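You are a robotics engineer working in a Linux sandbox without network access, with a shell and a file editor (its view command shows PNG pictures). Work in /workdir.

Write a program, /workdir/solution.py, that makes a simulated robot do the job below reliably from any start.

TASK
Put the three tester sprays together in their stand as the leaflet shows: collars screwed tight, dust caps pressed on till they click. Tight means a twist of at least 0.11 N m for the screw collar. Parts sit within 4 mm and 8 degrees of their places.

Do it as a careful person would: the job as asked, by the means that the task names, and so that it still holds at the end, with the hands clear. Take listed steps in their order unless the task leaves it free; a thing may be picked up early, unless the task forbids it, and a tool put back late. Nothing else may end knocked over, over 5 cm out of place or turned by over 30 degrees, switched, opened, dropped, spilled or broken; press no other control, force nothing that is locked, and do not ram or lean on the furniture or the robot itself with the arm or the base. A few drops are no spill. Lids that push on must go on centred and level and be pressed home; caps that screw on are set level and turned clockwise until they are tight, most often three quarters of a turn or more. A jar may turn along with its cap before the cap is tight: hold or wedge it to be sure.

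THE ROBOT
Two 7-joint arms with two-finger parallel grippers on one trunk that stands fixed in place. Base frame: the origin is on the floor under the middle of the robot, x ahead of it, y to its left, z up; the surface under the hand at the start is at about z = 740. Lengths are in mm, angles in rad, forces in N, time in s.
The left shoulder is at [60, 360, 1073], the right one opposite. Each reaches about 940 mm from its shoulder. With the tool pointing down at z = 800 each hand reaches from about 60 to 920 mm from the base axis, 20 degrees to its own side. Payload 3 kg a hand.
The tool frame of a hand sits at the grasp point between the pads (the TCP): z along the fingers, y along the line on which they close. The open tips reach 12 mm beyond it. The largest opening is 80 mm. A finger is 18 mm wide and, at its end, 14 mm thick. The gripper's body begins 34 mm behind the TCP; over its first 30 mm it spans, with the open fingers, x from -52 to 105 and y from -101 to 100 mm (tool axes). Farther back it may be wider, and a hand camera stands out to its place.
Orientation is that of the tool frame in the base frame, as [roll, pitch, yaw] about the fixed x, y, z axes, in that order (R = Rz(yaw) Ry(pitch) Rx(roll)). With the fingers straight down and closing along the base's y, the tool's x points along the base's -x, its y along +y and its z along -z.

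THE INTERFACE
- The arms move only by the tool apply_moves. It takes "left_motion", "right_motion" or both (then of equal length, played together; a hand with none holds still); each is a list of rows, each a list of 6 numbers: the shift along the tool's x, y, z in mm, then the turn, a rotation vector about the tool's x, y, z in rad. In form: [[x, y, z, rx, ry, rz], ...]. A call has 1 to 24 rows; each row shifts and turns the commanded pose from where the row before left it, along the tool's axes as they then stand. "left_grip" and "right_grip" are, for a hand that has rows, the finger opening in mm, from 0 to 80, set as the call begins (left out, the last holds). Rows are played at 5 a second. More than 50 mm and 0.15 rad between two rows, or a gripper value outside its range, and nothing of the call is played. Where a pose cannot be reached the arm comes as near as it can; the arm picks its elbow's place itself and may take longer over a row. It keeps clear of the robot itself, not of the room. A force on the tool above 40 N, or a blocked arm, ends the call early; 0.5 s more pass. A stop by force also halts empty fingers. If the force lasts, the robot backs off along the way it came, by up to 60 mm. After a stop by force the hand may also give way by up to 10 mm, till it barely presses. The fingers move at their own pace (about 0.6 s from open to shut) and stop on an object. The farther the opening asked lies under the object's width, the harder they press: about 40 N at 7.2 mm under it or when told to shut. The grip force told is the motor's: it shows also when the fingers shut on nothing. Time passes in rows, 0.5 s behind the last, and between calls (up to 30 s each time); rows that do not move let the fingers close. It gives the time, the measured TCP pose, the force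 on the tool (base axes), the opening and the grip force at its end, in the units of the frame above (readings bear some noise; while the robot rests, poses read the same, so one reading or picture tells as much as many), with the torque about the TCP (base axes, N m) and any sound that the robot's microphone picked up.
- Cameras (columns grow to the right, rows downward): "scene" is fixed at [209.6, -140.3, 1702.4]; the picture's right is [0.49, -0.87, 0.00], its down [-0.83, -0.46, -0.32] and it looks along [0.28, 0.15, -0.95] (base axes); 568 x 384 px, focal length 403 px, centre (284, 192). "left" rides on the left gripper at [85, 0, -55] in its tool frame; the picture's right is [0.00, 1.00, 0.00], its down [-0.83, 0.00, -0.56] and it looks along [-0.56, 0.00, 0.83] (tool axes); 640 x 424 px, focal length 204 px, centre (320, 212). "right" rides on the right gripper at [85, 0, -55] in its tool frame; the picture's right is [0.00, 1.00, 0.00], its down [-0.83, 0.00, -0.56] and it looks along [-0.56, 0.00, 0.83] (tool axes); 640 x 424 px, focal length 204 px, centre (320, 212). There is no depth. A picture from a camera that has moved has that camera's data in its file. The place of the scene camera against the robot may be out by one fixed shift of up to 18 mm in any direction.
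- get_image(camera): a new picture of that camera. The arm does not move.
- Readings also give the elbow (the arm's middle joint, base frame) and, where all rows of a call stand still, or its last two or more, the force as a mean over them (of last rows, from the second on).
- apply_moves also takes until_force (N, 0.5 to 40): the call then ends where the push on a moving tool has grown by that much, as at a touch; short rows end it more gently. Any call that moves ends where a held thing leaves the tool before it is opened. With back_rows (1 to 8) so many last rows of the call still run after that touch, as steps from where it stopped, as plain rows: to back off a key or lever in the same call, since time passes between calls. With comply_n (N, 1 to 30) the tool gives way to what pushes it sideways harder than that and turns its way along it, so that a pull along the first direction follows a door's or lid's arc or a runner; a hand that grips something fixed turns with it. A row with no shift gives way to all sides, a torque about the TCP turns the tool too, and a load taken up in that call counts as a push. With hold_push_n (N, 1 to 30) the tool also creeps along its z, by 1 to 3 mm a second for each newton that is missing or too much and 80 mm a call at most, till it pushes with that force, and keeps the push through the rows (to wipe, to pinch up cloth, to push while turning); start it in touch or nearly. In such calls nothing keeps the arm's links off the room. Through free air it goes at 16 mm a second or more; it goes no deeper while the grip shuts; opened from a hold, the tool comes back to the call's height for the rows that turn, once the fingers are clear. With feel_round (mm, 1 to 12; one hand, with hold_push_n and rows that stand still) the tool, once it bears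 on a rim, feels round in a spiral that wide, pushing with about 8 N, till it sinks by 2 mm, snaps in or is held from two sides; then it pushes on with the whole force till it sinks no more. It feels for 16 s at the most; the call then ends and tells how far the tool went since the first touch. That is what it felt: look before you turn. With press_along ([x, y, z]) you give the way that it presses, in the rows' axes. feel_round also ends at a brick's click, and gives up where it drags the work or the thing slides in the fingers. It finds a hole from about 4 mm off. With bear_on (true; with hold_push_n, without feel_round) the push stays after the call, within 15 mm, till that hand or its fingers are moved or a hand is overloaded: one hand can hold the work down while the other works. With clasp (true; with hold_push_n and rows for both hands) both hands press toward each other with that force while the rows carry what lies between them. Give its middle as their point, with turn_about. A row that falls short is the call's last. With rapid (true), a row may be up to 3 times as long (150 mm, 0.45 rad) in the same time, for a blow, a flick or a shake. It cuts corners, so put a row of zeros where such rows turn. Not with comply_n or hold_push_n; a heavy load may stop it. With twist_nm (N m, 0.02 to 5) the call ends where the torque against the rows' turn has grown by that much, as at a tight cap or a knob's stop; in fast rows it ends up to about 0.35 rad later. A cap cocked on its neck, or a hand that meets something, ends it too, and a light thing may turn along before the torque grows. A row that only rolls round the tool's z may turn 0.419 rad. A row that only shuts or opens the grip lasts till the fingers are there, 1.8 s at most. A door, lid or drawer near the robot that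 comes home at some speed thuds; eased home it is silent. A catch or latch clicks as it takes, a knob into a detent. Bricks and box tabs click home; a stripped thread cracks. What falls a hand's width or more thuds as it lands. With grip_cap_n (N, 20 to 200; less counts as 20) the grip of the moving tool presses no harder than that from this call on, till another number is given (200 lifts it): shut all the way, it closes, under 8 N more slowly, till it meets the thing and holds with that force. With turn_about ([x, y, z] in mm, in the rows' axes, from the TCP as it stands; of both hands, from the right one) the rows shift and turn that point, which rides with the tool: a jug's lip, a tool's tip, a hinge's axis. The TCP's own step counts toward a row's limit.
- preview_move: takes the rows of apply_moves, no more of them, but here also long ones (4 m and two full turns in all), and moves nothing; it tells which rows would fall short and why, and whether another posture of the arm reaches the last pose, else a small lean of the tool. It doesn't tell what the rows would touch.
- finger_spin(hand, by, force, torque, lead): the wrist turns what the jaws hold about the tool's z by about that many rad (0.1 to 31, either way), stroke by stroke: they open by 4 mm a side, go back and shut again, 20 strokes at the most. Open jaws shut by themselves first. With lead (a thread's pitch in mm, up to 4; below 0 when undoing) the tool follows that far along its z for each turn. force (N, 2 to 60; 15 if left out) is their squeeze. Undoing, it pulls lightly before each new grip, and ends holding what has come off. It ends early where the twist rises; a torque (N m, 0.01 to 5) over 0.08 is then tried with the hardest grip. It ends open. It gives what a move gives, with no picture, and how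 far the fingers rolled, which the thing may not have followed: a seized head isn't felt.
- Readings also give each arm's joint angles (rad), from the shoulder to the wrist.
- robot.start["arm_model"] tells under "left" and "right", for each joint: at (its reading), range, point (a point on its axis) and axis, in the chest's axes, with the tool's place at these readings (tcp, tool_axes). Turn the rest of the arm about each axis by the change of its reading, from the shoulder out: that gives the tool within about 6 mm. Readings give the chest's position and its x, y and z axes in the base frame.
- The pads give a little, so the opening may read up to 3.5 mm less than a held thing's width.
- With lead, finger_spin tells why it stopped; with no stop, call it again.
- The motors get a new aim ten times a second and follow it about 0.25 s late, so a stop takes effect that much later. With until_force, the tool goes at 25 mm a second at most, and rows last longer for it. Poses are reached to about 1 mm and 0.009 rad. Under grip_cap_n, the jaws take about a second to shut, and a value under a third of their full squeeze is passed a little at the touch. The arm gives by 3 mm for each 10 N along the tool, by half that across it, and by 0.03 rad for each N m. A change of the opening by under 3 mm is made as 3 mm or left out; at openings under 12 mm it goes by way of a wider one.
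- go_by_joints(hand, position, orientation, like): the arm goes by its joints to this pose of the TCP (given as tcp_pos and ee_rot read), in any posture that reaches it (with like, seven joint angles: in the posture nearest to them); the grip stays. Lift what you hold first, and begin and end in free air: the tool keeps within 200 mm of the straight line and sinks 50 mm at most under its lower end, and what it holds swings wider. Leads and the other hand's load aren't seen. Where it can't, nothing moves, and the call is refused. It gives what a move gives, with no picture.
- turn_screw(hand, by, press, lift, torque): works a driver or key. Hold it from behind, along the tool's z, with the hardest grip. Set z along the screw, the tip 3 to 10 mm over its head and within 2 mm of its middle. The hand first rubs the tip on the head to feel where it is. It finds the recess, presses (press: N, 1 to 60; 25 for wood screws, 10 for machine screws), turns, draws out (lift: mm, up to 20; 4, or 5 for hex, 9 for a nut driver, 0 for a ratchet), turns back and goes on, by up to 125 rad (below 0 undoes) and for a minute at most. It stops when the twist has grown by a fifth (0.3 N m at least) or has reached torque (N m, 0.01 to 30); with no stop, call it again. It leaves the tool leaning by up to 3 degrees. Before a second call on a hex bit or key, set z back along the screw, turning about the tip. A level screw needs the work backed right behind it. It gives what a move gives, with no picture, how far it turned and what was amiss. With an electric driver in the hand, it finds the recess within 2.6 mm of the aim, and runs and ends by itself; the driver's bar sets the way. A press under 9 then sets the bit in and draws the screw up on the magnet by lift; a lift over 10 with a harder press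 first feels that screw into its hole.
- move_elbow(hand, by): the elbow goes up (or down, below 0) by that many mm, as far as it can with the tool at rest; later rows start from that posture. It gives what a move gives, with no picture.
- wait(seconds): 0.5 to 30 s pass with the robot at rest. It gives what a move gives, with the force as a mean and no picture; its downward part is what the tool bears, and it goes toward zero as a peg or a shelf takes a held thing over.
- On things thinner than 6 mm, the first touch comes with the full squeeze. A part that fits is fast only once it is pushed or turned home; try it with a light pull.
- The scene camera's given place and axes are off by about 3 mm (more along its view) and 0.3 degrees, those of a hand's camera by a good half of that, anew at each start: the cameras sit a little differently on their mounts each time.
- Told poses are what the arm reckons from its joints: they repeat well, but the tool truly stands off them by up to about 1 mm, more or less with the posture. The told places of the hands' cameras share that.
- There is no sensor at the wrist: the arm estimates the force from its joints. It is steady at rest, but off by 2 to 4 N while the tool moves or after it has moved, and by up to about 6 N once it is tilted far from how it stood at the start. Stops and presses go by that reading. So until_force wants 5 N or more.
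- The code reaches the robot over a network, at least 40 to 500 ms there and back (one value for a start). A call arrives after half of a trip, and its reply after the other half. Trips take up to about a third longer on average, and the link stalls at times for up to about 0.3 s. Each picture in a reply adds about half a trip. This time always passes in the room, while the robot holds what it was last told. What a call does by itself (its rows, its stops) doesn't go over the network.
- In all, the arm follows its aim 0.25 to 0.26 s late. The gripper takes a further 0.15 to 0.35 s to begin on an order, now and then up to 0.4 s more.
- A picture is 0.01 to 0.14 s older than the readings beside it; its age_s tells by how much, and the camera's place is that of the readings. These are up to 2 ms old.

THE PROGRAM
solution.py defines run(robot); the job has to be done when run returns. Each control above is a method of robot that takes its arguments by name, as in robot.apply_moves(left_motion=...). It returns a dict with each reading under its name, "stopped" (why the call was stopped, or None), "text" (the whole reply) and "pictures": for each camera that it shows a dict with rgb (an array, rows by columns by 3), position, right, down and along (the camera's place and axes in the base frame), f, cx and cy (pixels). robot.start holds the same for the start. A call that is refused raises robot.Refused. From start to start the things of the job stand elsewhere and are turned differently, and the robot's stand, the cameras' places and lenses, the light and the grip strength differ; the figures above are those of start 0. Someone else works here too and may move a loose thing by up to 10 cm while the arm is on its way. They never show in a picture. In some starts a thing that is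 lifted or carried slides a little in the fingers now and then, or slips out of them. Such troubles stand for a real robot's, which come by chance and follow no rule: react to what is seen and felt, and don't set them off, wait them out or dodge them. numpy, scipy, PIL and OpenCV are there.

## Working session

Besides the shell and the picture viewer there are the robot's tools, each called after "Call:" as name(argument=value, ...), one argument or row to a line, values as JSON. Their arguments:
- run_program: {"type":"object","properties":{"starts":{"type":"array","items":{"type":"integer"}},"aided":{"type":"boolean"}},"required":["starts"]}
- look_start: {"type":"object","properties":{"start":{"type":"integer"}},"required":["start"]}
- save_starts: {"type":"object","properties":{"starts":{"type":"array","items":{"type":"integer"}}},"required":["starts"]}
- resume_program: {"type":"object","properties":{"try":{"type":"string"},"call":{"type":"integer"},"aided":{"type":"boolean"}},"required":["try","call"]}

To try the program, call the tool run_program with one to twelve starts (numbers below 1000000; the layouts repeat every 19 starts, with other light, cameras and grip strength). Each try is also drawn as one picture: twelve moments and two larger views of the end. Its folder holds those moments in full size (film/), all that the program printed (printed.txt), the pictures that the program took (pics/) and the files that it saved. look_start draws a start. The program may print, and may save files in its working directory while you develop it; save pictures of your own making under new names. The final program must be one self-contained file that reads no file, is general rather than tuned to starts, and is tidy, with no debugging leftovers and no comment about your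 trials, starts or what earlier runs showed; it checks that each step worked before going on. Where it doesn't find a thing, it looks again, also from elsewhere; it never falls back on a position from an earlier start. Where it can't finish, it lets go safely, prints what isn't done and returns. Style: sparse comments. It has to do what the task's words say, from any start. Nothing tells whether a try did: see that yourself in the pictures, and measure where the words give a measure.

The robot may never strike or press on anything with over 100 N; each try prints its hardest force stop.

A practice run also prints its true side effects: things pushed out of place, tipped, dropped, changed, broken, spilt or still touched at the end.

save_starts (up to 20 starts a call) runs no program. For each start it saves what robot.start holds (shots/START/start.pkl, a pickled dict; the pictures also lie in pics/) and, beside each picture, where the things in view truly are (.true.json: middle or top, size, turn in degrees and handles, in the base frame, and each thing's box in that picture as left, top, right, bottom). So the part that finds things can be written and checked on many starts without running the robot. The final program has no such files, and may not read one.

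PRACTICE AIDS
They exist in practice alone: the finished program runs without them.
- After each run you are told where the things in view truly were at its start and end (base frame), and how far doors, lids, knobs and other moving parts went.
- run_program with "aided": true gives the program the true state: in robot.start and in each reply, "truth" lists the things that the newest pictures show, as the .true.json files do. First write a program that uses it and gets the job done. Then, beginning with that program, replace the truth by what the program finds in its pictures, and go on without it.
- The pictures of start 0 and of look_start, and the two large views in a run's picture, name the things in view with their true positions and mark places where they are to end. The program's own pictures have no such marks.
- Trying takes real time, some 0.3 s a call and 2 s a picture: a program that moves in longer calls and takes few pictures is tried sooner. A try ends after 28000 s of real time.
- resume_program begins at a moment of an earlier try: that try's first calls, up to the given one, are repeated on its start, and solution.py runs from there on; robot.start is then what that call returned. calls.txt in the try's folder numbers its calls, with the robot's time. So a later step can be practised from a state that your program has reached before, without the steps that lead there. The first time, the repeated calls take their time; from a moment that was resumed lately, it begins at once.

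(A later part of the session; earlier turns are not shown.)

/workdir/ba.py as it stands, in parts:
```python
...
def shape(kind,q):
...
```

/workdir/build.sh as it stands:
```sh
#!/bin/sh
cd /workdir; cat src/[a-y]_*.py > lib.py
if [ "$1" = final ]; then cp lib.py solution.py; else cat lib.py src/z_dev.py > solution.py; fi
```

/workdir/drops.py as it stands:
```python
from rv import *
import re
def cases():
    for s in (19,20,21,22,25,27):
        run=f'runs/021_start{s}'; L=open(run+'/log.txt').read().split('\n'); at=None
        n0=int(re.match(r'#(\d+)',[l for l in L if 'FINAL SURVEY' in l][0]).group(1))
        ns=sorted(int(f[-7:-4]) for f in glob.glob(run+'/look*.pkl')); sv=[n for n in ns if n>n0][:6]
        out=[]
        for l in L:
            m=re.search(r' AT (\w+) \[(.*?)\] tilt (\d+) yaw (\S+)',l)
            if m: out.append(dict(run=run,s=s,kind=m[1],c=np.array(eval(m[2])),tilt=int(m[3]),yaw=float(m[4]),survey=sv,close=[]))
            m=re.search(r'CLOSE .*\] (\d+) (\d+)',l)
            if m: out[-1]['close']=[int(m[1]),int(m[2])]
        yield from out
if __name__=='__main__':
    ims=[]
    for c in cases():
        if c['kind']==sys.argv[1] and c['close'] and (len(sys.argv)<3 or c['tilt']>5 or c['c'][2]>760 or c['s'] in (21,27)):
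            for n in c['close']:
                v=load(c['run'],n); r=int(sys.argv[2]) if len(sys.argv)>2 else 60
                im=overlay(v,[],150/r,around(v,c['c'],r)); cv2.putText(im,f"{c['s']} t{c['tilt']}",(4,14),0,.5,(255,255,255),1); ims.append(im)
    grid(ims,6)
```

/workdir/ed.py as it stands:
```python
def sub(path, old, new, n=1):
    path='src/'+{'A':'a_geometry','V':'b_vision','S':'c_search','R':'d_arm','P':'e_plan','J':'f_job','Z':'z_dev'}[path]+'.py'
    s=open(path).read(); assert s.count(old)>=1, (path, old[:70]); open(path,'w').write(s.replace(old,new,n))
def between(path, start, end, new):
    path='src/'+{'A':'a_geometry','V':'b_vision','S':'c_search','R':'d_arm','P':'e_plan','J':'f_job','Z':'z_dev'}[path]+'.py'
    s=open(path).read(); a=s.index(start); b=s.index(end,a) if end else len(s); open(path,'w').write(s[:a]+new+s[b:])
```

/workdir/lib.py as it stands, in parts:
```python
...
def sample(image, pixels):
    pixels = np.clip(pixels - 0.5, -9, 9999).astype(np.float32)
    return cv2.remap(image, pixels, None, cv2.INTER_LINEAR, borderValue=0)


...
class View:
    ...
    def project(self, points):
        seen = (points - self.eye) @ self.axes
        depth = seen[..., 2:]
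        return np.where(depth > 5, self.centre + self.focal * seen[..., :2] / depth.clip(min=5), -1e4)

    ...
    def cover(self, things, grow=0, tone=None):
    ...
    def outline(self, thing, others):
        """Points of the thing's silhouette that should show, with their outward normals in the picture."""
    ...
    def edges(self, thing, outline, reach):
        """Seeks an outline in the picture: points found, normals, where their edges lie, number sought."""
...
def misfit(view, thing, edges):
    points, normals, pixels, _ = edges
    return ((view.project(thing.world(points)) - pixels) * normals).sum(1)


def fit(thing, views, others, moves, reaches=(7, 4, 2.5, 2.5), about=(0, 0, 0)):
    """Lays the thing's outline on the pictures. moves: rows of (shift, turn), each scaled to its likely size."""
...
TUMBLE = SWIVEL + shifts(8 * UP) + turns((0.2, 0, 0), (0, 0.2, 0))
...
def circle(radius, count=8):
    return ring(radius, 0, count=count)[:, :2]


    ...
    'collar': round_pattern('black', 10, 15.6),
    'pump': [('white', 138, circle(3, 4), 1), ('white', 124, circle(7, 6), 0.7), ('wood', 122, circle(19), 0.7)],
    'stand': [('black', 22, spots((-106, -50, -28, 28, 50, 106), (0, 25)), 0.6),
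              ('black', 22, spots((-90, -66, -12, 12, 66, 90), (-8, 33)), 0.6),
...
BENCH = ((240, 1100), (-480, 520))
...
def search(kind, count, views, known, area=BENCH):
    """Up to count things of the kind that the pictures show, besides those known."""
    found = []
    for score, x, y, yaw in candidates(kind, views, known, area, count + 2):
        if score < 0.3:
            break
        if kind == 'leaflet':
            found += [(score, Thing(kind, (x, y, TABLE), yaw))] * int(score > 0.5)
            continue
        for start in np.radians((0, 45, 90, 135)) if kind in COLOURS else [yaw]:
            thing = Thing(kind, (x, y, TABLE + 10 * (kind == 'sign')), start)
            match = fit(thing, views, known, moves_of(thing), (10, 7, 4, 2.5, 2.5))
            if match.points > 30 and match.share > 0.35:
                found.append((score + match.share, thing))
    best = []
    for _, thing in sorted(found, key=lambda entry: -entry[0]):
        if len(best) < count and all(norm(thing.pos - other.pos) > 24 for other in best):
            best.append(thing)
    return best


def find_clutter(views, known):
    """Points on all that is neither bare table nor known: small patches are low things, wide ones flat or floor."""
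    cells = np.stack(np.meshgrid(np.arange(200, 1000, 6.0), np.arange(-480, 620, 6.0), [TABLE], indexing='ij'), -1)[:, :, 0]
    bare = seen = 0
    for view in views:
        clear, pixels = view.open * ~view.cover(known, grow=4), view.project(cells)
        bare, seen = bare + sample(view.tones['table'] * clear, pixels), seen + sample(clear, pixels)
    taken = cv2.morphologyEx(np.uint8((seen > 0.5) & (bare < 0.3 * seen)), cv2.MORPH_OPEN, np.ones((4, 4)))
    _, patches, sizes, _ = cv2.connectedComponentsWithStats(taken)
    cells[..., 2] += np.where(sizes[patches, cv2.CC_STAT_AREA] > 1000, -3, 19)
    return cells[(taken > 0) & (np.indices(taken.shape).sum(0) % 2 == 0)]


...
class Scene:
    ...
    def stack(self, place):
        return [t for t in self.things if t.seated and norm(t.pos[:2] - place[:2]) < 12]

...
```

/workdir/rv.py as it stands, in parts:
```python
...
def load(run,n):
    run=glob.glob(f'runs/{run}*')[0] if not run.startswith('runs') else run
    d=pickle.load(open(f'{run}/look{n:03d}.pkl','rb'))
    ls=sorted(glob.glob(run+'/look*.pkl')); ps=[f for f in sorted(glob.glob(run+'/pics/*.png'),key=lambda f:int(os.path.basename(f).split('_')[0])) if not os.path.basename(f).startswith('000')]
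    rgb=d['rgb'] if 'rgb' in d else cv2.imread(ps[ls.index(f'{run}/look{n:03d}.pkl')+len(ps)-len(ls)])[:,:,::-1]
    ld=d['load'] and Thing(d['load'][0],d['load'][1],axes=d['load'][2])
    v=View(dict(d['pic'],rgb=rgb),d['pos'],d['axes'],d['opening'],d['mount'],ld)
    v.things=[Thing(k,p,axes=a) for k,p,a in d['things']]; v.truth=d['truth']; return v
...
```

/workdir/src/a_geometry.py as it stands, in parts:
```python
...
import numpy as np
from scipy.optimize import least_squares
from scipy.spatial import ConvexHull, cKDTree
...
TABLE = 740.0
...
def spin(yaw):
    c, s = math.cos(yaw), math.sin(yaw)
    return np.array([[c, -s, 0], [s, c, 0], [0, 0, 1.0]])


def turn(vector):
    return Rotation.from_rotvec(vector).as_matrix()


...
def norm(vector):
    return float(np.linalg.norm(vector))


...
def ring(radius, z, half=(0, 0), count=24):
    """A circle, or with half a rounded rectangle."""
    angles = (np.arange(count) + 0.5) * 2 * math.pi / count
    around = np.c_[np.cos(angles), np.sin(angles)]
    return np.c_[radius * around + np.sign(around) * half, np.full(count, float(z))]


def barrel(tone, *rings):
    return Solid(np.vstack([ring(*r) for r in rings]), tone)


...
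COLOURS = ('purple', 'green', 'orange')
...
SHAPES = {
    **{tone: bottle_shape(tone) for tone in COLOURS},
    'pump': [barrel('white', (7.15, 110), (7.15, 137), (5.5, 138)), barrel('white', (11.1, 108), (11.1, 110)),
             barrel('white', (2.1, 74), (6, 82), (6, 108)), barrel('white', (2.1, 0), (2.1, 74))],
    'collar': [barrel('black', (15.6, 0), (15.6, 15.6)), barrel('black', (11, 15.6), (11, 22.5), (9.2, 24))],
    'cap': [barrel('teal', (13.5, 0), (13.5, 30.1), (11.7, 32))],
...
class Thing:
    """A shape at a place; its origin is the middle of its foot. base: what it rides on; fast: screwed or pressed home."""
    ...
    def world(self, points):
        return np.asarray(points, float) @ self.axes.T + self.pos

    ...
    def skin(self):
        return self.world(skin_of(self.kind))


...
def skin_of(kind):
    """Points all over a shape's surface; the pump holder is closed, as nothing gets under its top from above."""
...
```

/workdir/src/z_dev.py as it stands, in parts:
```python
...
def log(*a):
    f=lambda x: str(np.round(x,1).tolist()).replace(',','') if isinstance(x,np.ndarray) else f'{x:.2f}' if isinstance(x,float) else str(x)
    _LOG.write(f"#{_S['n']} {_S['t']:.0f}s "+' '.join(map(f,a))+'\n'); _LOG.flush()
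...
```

```bash
cd /workdir && export OMP_NUM_THREADS=1 && cp -r src bak/src021 && python3 - <<'E'
from ed import *
sub('A','from scipy.optimize','from scipy import ndimage\nfrom scipy.optimize')
sub('S',"""        if score < 0.3:
            break
""","""        if score < 0.1:
            break
""")
sub('S',"if match.points > 30 and match.share > 0.35:","if match.points > 30 and match.share > max(0.35, 0.75 - score):")
sub('S',"""    'pump': [('white', 138, circle(3, 4), 1), ('white', 124, circle(7, 6), 0.7), ('wood', 122, circle(19), 0.7)],
""","")
sub('S',"def find_clutter(",'''def blobs(kind, views, known, area, count):
    """Clouds of points in space at which the pictures agree on the kind's colour."""
    tone = SHAPES[kind][0].tone
    grid = np.stack(np.meshgrid(*[np.arange(*span, 4.0) for span in area], TABLE + np.arange(6, 190, 6.0), indexing='ij'), -1)
    alike = [t for t in known if t.kind in (kind, 'leaflet') or tone in ('white', 'black') and t.kind != 'pump holder']
    votes = 0
    for view in views:
        vote = np.where(view.tones[tone] > 0, ~view.cover(alike, grow=3), -1.0 * ~view.cover(known, grow=2))
        votes += sample(np.float32(vote * view.open), view.project(grid).reshape(len(grid), -1, 2))
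    votes = ndimage.gaussian_filter(votes.reshape(grid.shape[:3]), (1, 1, 0.5))
    for _ in range(count):
        peak = np.unravel_index(votes.argmax(), votes.shape)
        if votes[peak] < 0.8:
            return
        near = np.linalg.norm(grid - grid[peak], axis=-1) < 0.8 * SHAPES[kind][0].radius + skin_of(kind)[:, 2].max() / 2
        patches, _ = ndimage.label(near & (votes > 0.55 * votes[peak]))
        blob = patches == patches[peak]
        yield grid[blob]
        votes[ndimage.binary_dilation(blob, iterations=3)] = -9


def attitudes(kind, blob):
    """The ways in which a thing of the kind could fill the blob."""
    axis = np.linalg.eigh(np.cov(blob.T, bias=True))[1][:, 2]
    yaw, tilt = math.atan2(axis[1], axis[0]), math.acos(axis[2])
    if kind in ('cap', 'collar'):
        ways = [(0, 0), (0, math.pi)] + [(yaw + more, math.pi / 2) for more in np.arange(8) * math.pi / 4]
    else:
        ways = [(yaw, 0), (yaw, tilt), (yaw + math.pi, math.pi - tilt), (yaw, math.pi / 2), (yaw + math.pi, math.pi / 2)]
    rolls = (0, math.pi / 2) if kind in COLOURS else (0,)
    return [spin(yaw) @ turn([0, tilt, 0]) @ spin(roll) for (yaw, tilt), roll in itertools.product(ways, rolls)]


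def search_fallen(kind, views, known, area=BENCH):
    """A thing of the kind in whatever attitude the pictures show it, or None."""
    found = []
    middle = np.array([0, 0, {'pump': 110, 'collar': 11, 'cap': 16}.get(kind, 55)])
    for blob in blobs(kind, views, known, area, 3):
        for axes in attitudes(kind, blob):
            thing = Thing(kind, blob.mean(0) - axes @ middle, axes=axes)
            thing.pos[2] += max(0, TABLE - thing.skin()[:, 2].min())
            match = fit(thing, views, known, TUMBLE, (12, 8, 5, 2.5, 2.5), middle)
            found.append((match, thing))
    return found


def find_clutter(''')
E
./build.sh; cat > t6.py <<'E'
from drops import *
import time
HH={'pump':69,'collar':12,'cap':16}
def known_for(c,all_cases,v):
    K=list(v.things)
    for o in all_cases:
        if o['run']==c['run'] and o is not c and o['kind']==c['kind']:
            K.append(Thing(o['kind'],o['c'],solids=[barrel(None,(16,-16),(16,16))] if o['kind']!='pump' or 1 else None))
    return K
def tilt(t): return math.degrees(math.acos(np.clip(t.axes[2,2],-1,1)))
if __name__=='__main__':
    C=list(cases())
    for c in C:
        if c['kind'] not in sys.argv[1].split(',') : continue
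        sv=[load(c['run'],n) for n in c['survey']]; cl=[load(c['run'],n) for n in c['close']]
        K=known_for(c,C,sv[0]); R=60 if c['kind'] in HH and c['kind']!='pump' else 90
        for vs in (sv,sv+cl)[:1+bool(cl)]:
            t0=time.time(); F=search_fallen(c['kind'],vs,K,[(x-R,x+R) for x in c['c'][:2]])
            F.sort(key=lambda e:-e[0].points*e[0].share)
            print(c['s'],c['kind'],'true tilt',c['tilt'],'z',c['c'][2],len(vs),'%.0fs'%(time.time()-t0),' | '.join(f"n{m.points} {m.share:.2f} t{tilt(t):.0f} d{(t.world([0,0,HH.get(c['kind'],59)])-c['c']).round().astype(int)}" for m,t in F[:3]))
E
python3 t6.py cap > o1 & python3 t6.py pump,purple,orange > o2; wait; cat o1 o2
```

```text
19 cap true tilt 0 z 756.0 6 1s n274 0.93 t179 d[-1  0 -2] | n271 0.92 t1 d[-1  0  0] | n162 0.50 t71 d[-1  0 -1]
19 cap true tilt 0 z 756.0 8 2s n429 0.95 t180 d[-2  0 -1] | n429 0.95 t0 d[-2  0  0] | n429 0.95 t180 d[-2  0 -1]
19 cap true tilt 0 z 756.0 6 1s n181 0.96 t179 d[ 0  0 -2] | n178 0.96 t2 d[0 0 0] | n153 0.50 t64 d[ 2  7 10]
19 cap true tilt 0 z 756.0 8 1s n279 0.91 t179 d[-1  0 -2] | n277 0.91 t2 d[-1  0  0] | n189 0.49 t86 d[-1  3  3]
19 cap true tilt 0 z 756.0 6 1s n156 0.97 t177 d[-2  1 -3] | n156 0.96 t3 d[-2  1 -1] | n102 0.53 t125 d[-1 -5 11]
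19 cap true tilt 0 z 756.0 8 1s n243 0.78 t2 d[-1  0  0] | n242 0.78 t178 d[-1  0 -2] | n156 0.45 t71 d[-2 -4  6]
20 cap true tilt 0 z 756.0 6 1s n275 1.00 t180 d[-2 -1  1] | n274 1.00 t178 d[-2 -1  1] | n273 1.00 t2 d[-2 -1  2]
20 cap true tilt 0 z 756.0 8 2s n404 0.92 t2 d[ 0 -2  0] | n399 0.90 t178 d[ 0 -2 -2] | n366 0.83 t179 d[ 0 -2 -2]
20 cap true tilt 90 z 753.0 6 2s n225 0.93 t91 d[ 0 -2  1] | n224 0.92 t92 d[ 0 -2  1] | n222 0.93 t90 d[ 1 -2  2]
20 cap true tilt 90 z 753.0 8 3s n385 0.93 t89 d[ 1 -2 -1] | n385 0.91 t88 d[ 1 -2 -1] | n379 0.91 t89 d[ 1 -2  0]
21 cap true tilt 0 z 774.0 6 2s n203 0.71 t6 d[ 0 -1  1] | n202 0.71 t173 d[ 0 -1 -1] | n202 0.71 t7 d[ 0 -1  1]
21 cap true tilt 0 z 774.0 8 3s n375 0.79 t179 d[ 0 -1 -3] | n374 0.79 t179 d[ 0 -1 -3] | n373 0.79 t1 d[ 0 -1 -1]
21 cap true tilt 0 z 756.0 6 2s n95 0.93 t178 d[-1 -2 -2] | n94 0.92 t178 d[-1 -2 -2] | n93 0.92 t178 d[-1 -2 -2]
21 cap true tilt 0 z 756.0 8 3s n209 0.95 t1 d[ 0 -1 -1] | n209 0.95 t179 d[ 0 -1 -3] | n209 0.95 t179 d[ 0 -1 -3]
22 cap true tilt 90 z 753.0 6 1s n272 0.93 t92 d[2 0 0] | n272 0.93 t92 d[2 0 0] | n272 0.93 t92 d[2 0 0]
22 cap true tilt 89 z 753.0 6 2s n224 0.92 t88 d[ 2  0 -1] | n223 0.92 t87 d[ 2  0 -1] | n223 0.92 t87 d[ 2  0 -1]
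22 cap true tilt 89 z 753.0 8 3s n367 0.90 t85 d[ 2  0 -1] | n365 0.90 t89 d[ 1  0 -1] | n366 0.89 t89 d[ 1  0 -1]
25 cap true tilt 0 z 774.0 6 3s n179 0.60 t177 d[ 1 -2 -2] | n177 0.60 t179 d[ 1 -2 -2] | n171 0.59 t2 d[ 1 -2  0]
25 cap true tilt 0 z 774.0 8 3s n251 0.58 t2 d[ 1 -2 -1] | n249 0.58 t1 d[ 1 -1 -1] | n251 0.57 t3 d[ 1 -2  0]
25 cap true tilt 0 z 756.0 6 1s n215 1.00 t1 d[ 1  0 -1] | n215 1.00 t178 d[ 1  0 -3] | n214 1.00 t1 d[ 1  0 -1]
25 cap true tilt 0 z 756.0 8 2s n380 0.99 t179 d[ 0  0 -3] | n380 0.99 t179 d[ 0  0 -3] | n380 0.98 t1 d[ 0  0 -1]
27 cap true tilt 0 z 756.0 6 1s n108 0.78 t179 d[ 0  0 -2] | n108 0.77 t1 d[0 0 0] | n107 0.77 t1 d[-1  0  0]
27 cap true tilt 0 z 756.0 8 1s n258 0.84 t1 d[-1  0  1] | n257 0.83 t179 d[-1  0 -1] | n150 0.50 t76 d[ 4  1 -8]
27 cap true tilt 90 z 753.0 6 1s n191 0.98 t89 d[-1  0  2] | n189 0.98 t89 d[-1  0  2] | n188 0.98 t91 d[-1  0  1]
27 cap true tilt 90 z 753.0 8 2s n325 0.98 t90 d[-1  0  1] | n324 0.98 t90 d[-1  0  1] | n322 0.97 t90 d[-1  0  1]
19 purple true tilt 90 z 765.0 6 4s n547 0.78 t90 d[0 1 0] | n545 0.78 t90 d[0 1 0] | n545 0.78 t90 d[0 1 0]
19 purple true tilt 90 z 765.0 8 5s n788 0.77 t90 d[0 1 0] | n788 0.77 t90 d[0 1 0] | n787 0.77 t90 d[0 1 0]
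19 pump true tilt 90 z 752.0 6 1s n654 0.89 t91 d[-1  0  0] | n651 0.89 t91 d[-1  0  0] | n260 0.45 t95 d[-74 -32   5]
19 pump true tilt 90 z 752.0 8 1s n1024 0.85 t91 d[ 0  0 -1] | n1024 0.85 t91 d[ 0  0 -1] | n409 0.39 t95 d[-73 -32   5]
19 pump true tilt 91 z 752.0 6 2s n590 0.93 t90 d[-1  1  0] | n588 0.93 t90 d[-1  1  0] | n587 0.93 t90 d[-1  1  0]
19 pump true tilt 91 z 752.0 8 3s n919 0.92 t91 d[ 0  1 -1] | n904 0.91 t91 d[-1  1 -1] | n895 0.90 t90 d[-1  1 -1]
20 purple true tilt 0 z 799.0 6 3s n527 0.91 t1 d[-1 -3  1] | n526 0.91 t1 d[-1 -3  1] | n524 0.91 t1 d[-1 -3  1]
20 pump true tilt 85 z 748.0 6 2s n491 0.91 t85 d[ 0 -3  1] | n490 0.91 t85 d[ 0 -3  1] | n443 0.82 t85 d[-2 -3  0]
20 pump true tilt 85 z 748.0 8 3s n846 0.91 t85 d[ 0 -2  0] | n844 0.91 t85 d[ 0 -2  0] | n837 0.90 t85 d[ 0 -2  0]
20 pump true tilt 119 z 789.0 6 2s n137 0.28 t86 d[126 -77  -1] | n123 0.30 t151 d[ 76 -21  43] | n110 0.27 t119 d[56 -7 28]
20 pump true tilt 119 z 789.0 8 3s n199 0.23 t159 d[ 81 -23  51] | n173 0.19 t85 d[113 -63   1] | n158 0.19 t118 d[55 -7 28]
21 pump true tilt 0 z 823.0 6 2s n266 0.78 t1 d[ 1  0 -1] | n265 0.78 t1 d[ 1  0 -1] | n266 0.78 t1 d[ 1  0 -1]
21 pump true tilt 0 z 823.0 8 3s n396 0.82 t1 d[1 0 0] | n395 0.82 t1 d[ 1  0 -1] | n394 0.82 t1 d[ 1  0 -1]
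21 pump true tilt 85 z 748.0 6 2s n337 0.73 t89 d[-12  19  -2] | n335 0.72 t88 d[-13  21  -3] | n328 0.71 t87 d[-10  16  -3]
21 orange true tilt 0 z 799.0 6 3s n306 0.74 t0 d[-2  0  1] | n305 0.74 t0 d[-2  0  1] | n305 0.73 t0 d[-2  0  1]
21 orange true tilt 0 z 799.0 8 4s n579 0.76 t0 d[-1  0  0] | n578 0.76 t0 d[-1  0  0] | n575 0.76 t0 d[-1  0  0]
22 purple true tilt 0 z 799.0 6 3s n625 0.78 t0 d[ 1 -1 -1] | n622 0.77 t0 d[ 1 -1 -1] | n620 0.77 t0 d[ 1 -1 -1]
22 purple true tilt 0 z 799.0 8 5s n923 0.80 t0 d[ 1 -1  0] | n922 0.80 t0 d[ 1 -1  0] | n921 0.80 t0 d[ 1 -1  0]
22 pump true tilt 0 z 829.0 6 2s n211 0.81 t0 d[ 2  0 -1] | n261 0.62 t11 d[  4 -79  34] | n148 0.33 t61 d[  77 -109   57]
22 pump true tilt 0 z 829.0 8 2s n438 0.66 t10 d[  5 -79  34] | n192 0.42 t2 d[ 2 -2  2] | n209 0.35 t6 d[ 18 -88  35]
22 pump true tilt 11 z 864.0 6 2s n209 0.80 t0 d[ -2  79 -36] | n268 0.57 t11 d[ 1  0 -1] | n267 0.57 t11 d[ 1  0 -1]
22 pump true tilt 11 z 864.0 8 3s n388 0.62 t11 d[ 1  0 -1] | n386 0.62 t11 d[ 1  0 -1] | n254 0.23 t167 d[ 0 -9 79]
25 purple true tilt 67 z 791.0 6 5s n589 0.80 t67 d[ 0 -1  0] | n587 0.80 t67 d[ 0 -1  0] | n575 0.78 t67 d[0 0 0]
25 purple true tilt 67 z 791.0 8 7s n824 0.78 t67 d[0 0 0] | n823 0.78 t67 d[0 0 0] | n478 0.49 t112 d[-5  0 -3]
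25 pump true tilt 0 z 823.0 6 2s n89 0.37 t106 d[ 95  60 -55] | n88 0.37 t107 d[ 96  61 -55] | n105 0.26 t97 d[ 29 -67 -69]
25 pump true tilt 0 z 823.0 8 3s n251 0.68 t2 d[ 0 -1 -1] | n250 0.68 t2 d[ 0 -1 -1] | n103 0.26 t73 d[108 135 -75]
25 pump true tilt 90 z 752.0 6 2s n381 0.86 t90 d[ 0  2 -2] | n376 0.85 t90 d[ 0  2 -2] | n128 0.60 t3 d[-20  76  70]
25 pump true tilt 90 z 752.0 8 3s n760 0.92 t90 d[-1  1 -1] | n760 0.92 t90 d[-1  1 -1] | n336 0.67 t2 d[-20  77  70]
27 pump true tilt 90 z 752.0 6 1s n540 0.89 t90 d[1 0 0] | n540 0.89 t90 d[1 0 0] | n330 0.62 t89 d[15 -5  0]
27 pump true tilt 90 z 752.0 8 3s n838 0.88 t90 d[1 0 0] | n836 0.88 t90 d[1 0 0] | n439 0.35 t94 d[-76  25   3]
27 pump true tilt 85 z 748.0 6 2s n114 0.17 t103 d[-74 -48 169] | n117 0.15 t91 d[-80 -46 171] | n100 0.16 t83 d[-32 -80 182]
27 pump true tilt 85 z 748.0 8 3s n876 0.94 t85 d[-1  0  1] | n873 0.94 t85 d[-1  0  1] | n426 0.42 t95 d[  3 -79   9]
27 orange true tilt 0 z 799.0 6 3s n289 0.73 t0 d[-1  0  0] | n287 0.72 t0 d[-1  0  0] | n286 0.72 t0 d[-1  0  0]
27 orange true tilt 0 z 799.0 8 4s n543 0.73 t0 d[-1  0  1] | n542 0.73 t0 d[-1  0  1] | n542 0.73 t0 d[-1  0  1]
```

```bash
cd /workdir && export OMP_NUM_THREADS=1 && cat > t7.py <<'E'
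from t6 import *
C=list(cases())
def soft(t,vs,K):
    s=n=0
    for v in vs:
        e=v.edges(t,v.outline(t,K),2.5); r=misfit(v,t,e); s+=np.exp(-0.5*(r/0.35)**2).sum(); n+=e[3]
    return s/n
def flipped(t,h): return Thing(t.kind,t.world([0,0,h]),axes=t.axes@turn([math.pi,0,0]))
def texture(t,vs,K,z,n):
    out=[]
    for v in vs:
        P=t.world(np.vstack([ring(r,z,count=c) for r,c in ((3,6),(6,12),(8.5,18))])); w=v.eye-P.mean(0); cs=w@t.axes[:,2]*n/norm(w)
        if cs>0.3:
            L=np.log(sample(cv2.GaussianBlur(v.rgb[...,1],(0,0),0.7),v.project(P)[None])[0]); out.append(f"{L.std():.3f}({cs:.1f},{norm(w):.0f})")
    return out
for c in C:
    if c['kind']!=sys.argv[1] or not c['close']: continue
    sv=[load(c['run'],n) for n in c['survey']]; cl=[load(c['run'],n) for n in c['close']]
    K=known_for(c,C,sv[0]); R=30; h={'cap':32,'collar':24}[c['kind']]
    F=search_fallen(c['kind'],sv+cl,K,[(x-R,x+R) for x in c['c'][:2]]); F.sort(key=lambda e:-e[0].points*e[0].share)
    a=F[0][1]; b=flipped(a,h)
    if b.axes[2,2]>0.5: a,b=b,a
    r=[]
    for t in (a,b):
        m=fit(t,cl,K,TUMBLE,(4,2.5,2.5),np.array([0,0,h/2])); r.append(f"t{tilt(t):.0f} z{t.skin()[:,2].min():.1f} {m.share:.2f} soft {soft(t,cl,K):.3f}")
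    print(c['s'],c['tilt'],'first t%.0f'%tilt(F[0][1]),r,'top',texture(a,cl,K,h,1),'foot',texture(a,cl,K,0,-1))
E
python3 t7.py cap > o1 & python3 t7.py collar > o2; wait; cat o1 o2; python3 drops.py collar 40
```

```text
19 0 first t180 ['t0 z741.0 0.99 soft 0.869', 't180 z739.2 0.99 soft 0.869'] top ['0.017(0.9,194)', '0.018(0.8,155)'] foot []
19 0 first t180 ['t0 z740.5 1.00 soft 0.856', 't180 z738.7 1.00 soft 0.848'] top ['0.013(0.9,168)', '0.022(0.8,154)'] foot []
19 0 first t1 ['t1 z737.9 0.89 soft 0.485', 't179 z736.2 0.89 soft 0.477'] top ['0.029(0.9,175)', '0.026(0.9,162)'] foot []
20 0 first t179 ['t1 z737.6 0.99 soft 0.619', 't179 z735.8 0.99 soft 0.621'] top ['0.013(0.8,170)', '0.040(0.8,156)'] foot []
20 90 first t88 ['t88 z737.3 0.99 soft 0.622', 't91 z737.8 0.90 soft 0.487'] top ['0.110(0.5,164)'] foot []
21 0 first t2 ['t2 z756.4 0.94 soft 0.586', 't178 z754.7 0.94 soft 0.585'] top ['0.022(0.8,157)', '0.055(0.8,145)'] foot []
21 0 first t1 ['t1 z738.4 0.97 soft 0.785', 't179 z736.6 0.97 soft 0.783'] top ['0.030(0.9,198)', '0.132(0.8,160)'] foot []
22 89 first t89 ['t89 z738.5 0.87 soft 0.562', 't85 z737.0 0.87 soft 0.466'] top ['0.764(0.4,165)'] foot []
25 0 first t179 ['t2 z756.5 0.56 soft 0.331', 't179 z754.7 0.56 soft 0.343'] top ['0.178(0.9,197)', '0.149(0.9,185)'] foot []
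25 0 first t180 ['t0 z739.1 0.98 soft 0.765', 't180 z737.2 0.99 soft 0.773'] top ['0.024(0.9,169)', '0.017(0.8,156)'] foot []
27 0 first t179 ['t1 z741.1 0.90 soft 0.601', 't179 z739.3 0.90 soft 0.610'] top ['0.012(0.9,169)', '0.019(0.8,156)'] foot []
27 90 first t93 ['t93 z741.4 1.00 soft 0.537', 't88 z740.5 0.96 soft 0.396'] top [] foot ['0.126(0.4,178)']
19 0 first t177 ['t9 z735.0 0.92 soft 0.419', 't177 z728.6 0.94 soft 0.553'] top ['1.151(1.0,217)', '1.596(0.9,205)'] foot []
19 0 first t179 ['t10 z737.5 0.81 soft 0.381', 't179 z732.8 0.83 soft 0.646'] top ['1.175(0.9,175)', '1.238(0.9,161)'] foot []
20 0 first t178 ['t4 z737.1 0.94 soft 0.509', 't178 z729.1 0.99 soft 0.637'] top ['1.193(0.9,194)', '1.141(0.9,179)'] foot []
20 0 first t174 ['t12 z736.7 0.51 soft 0.352', 't174 z731.9 0.60 soft 0.480'] top ['1.216(1.0,177)', '2.199(0.9,166)'] foot []
21 180 first t8 ['t8 z744.7 0.83 soft 0.389', 't179 z739.5 0.91 soft 0.535'] top ['0.944(0.8,171)', '1.530(0.8,158)'] foot []
21 0 first t178 ['t4 z740.1 0.91 soft 0.515', 't178 z731.3 0.99 soft 0.644'] top ['1.874(0.9,228)', '1.559(0.9,215)'] foot []
22 0 first t178 ['t7 z737.5 0.78 soft 0.420', 't178 z730.5 0.96 soft 0.668'] top ['1.479(0.9,174)', '1.705(0.9,162)'] foot []
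22 0 first t177 ['t10 z737.3 0.76 soft 0.420', 't177 z730.9 0.94 soft 0.590'] top ['1.443(0.9,173)', '1.550(0.9,161)'] foot []
25 0 first t3 ['t3 z738.9 0.93 soft 0.577', 't178 z730.6 1.00 soft 0.765'] top ['1.424(0.9,259)', '1.307(0.8,163)'] foot []
25 0 first t179 ['t3 z738.3 0.95 soft 0.657', 't179 z730.3 1.00 soft 0.786'] top ['1.116(0.8,182)', '1.418(0.8,168)'] foot []
27 0 first t178 ['t7 z736.2 0.85 soft 0.500', 't178 z729.9 0.89 soft 0.601'] top ['1.529(0.9,177)', '2.139(0.8,165)'] foot []
27 0 first t178 ['t10 z735.0 0.80 soft 0.484', 't178 z730.2 0.79 soft 0.594'] top ['1.515(1.0,213)', '1.373(0.8,202)'] foot []
```

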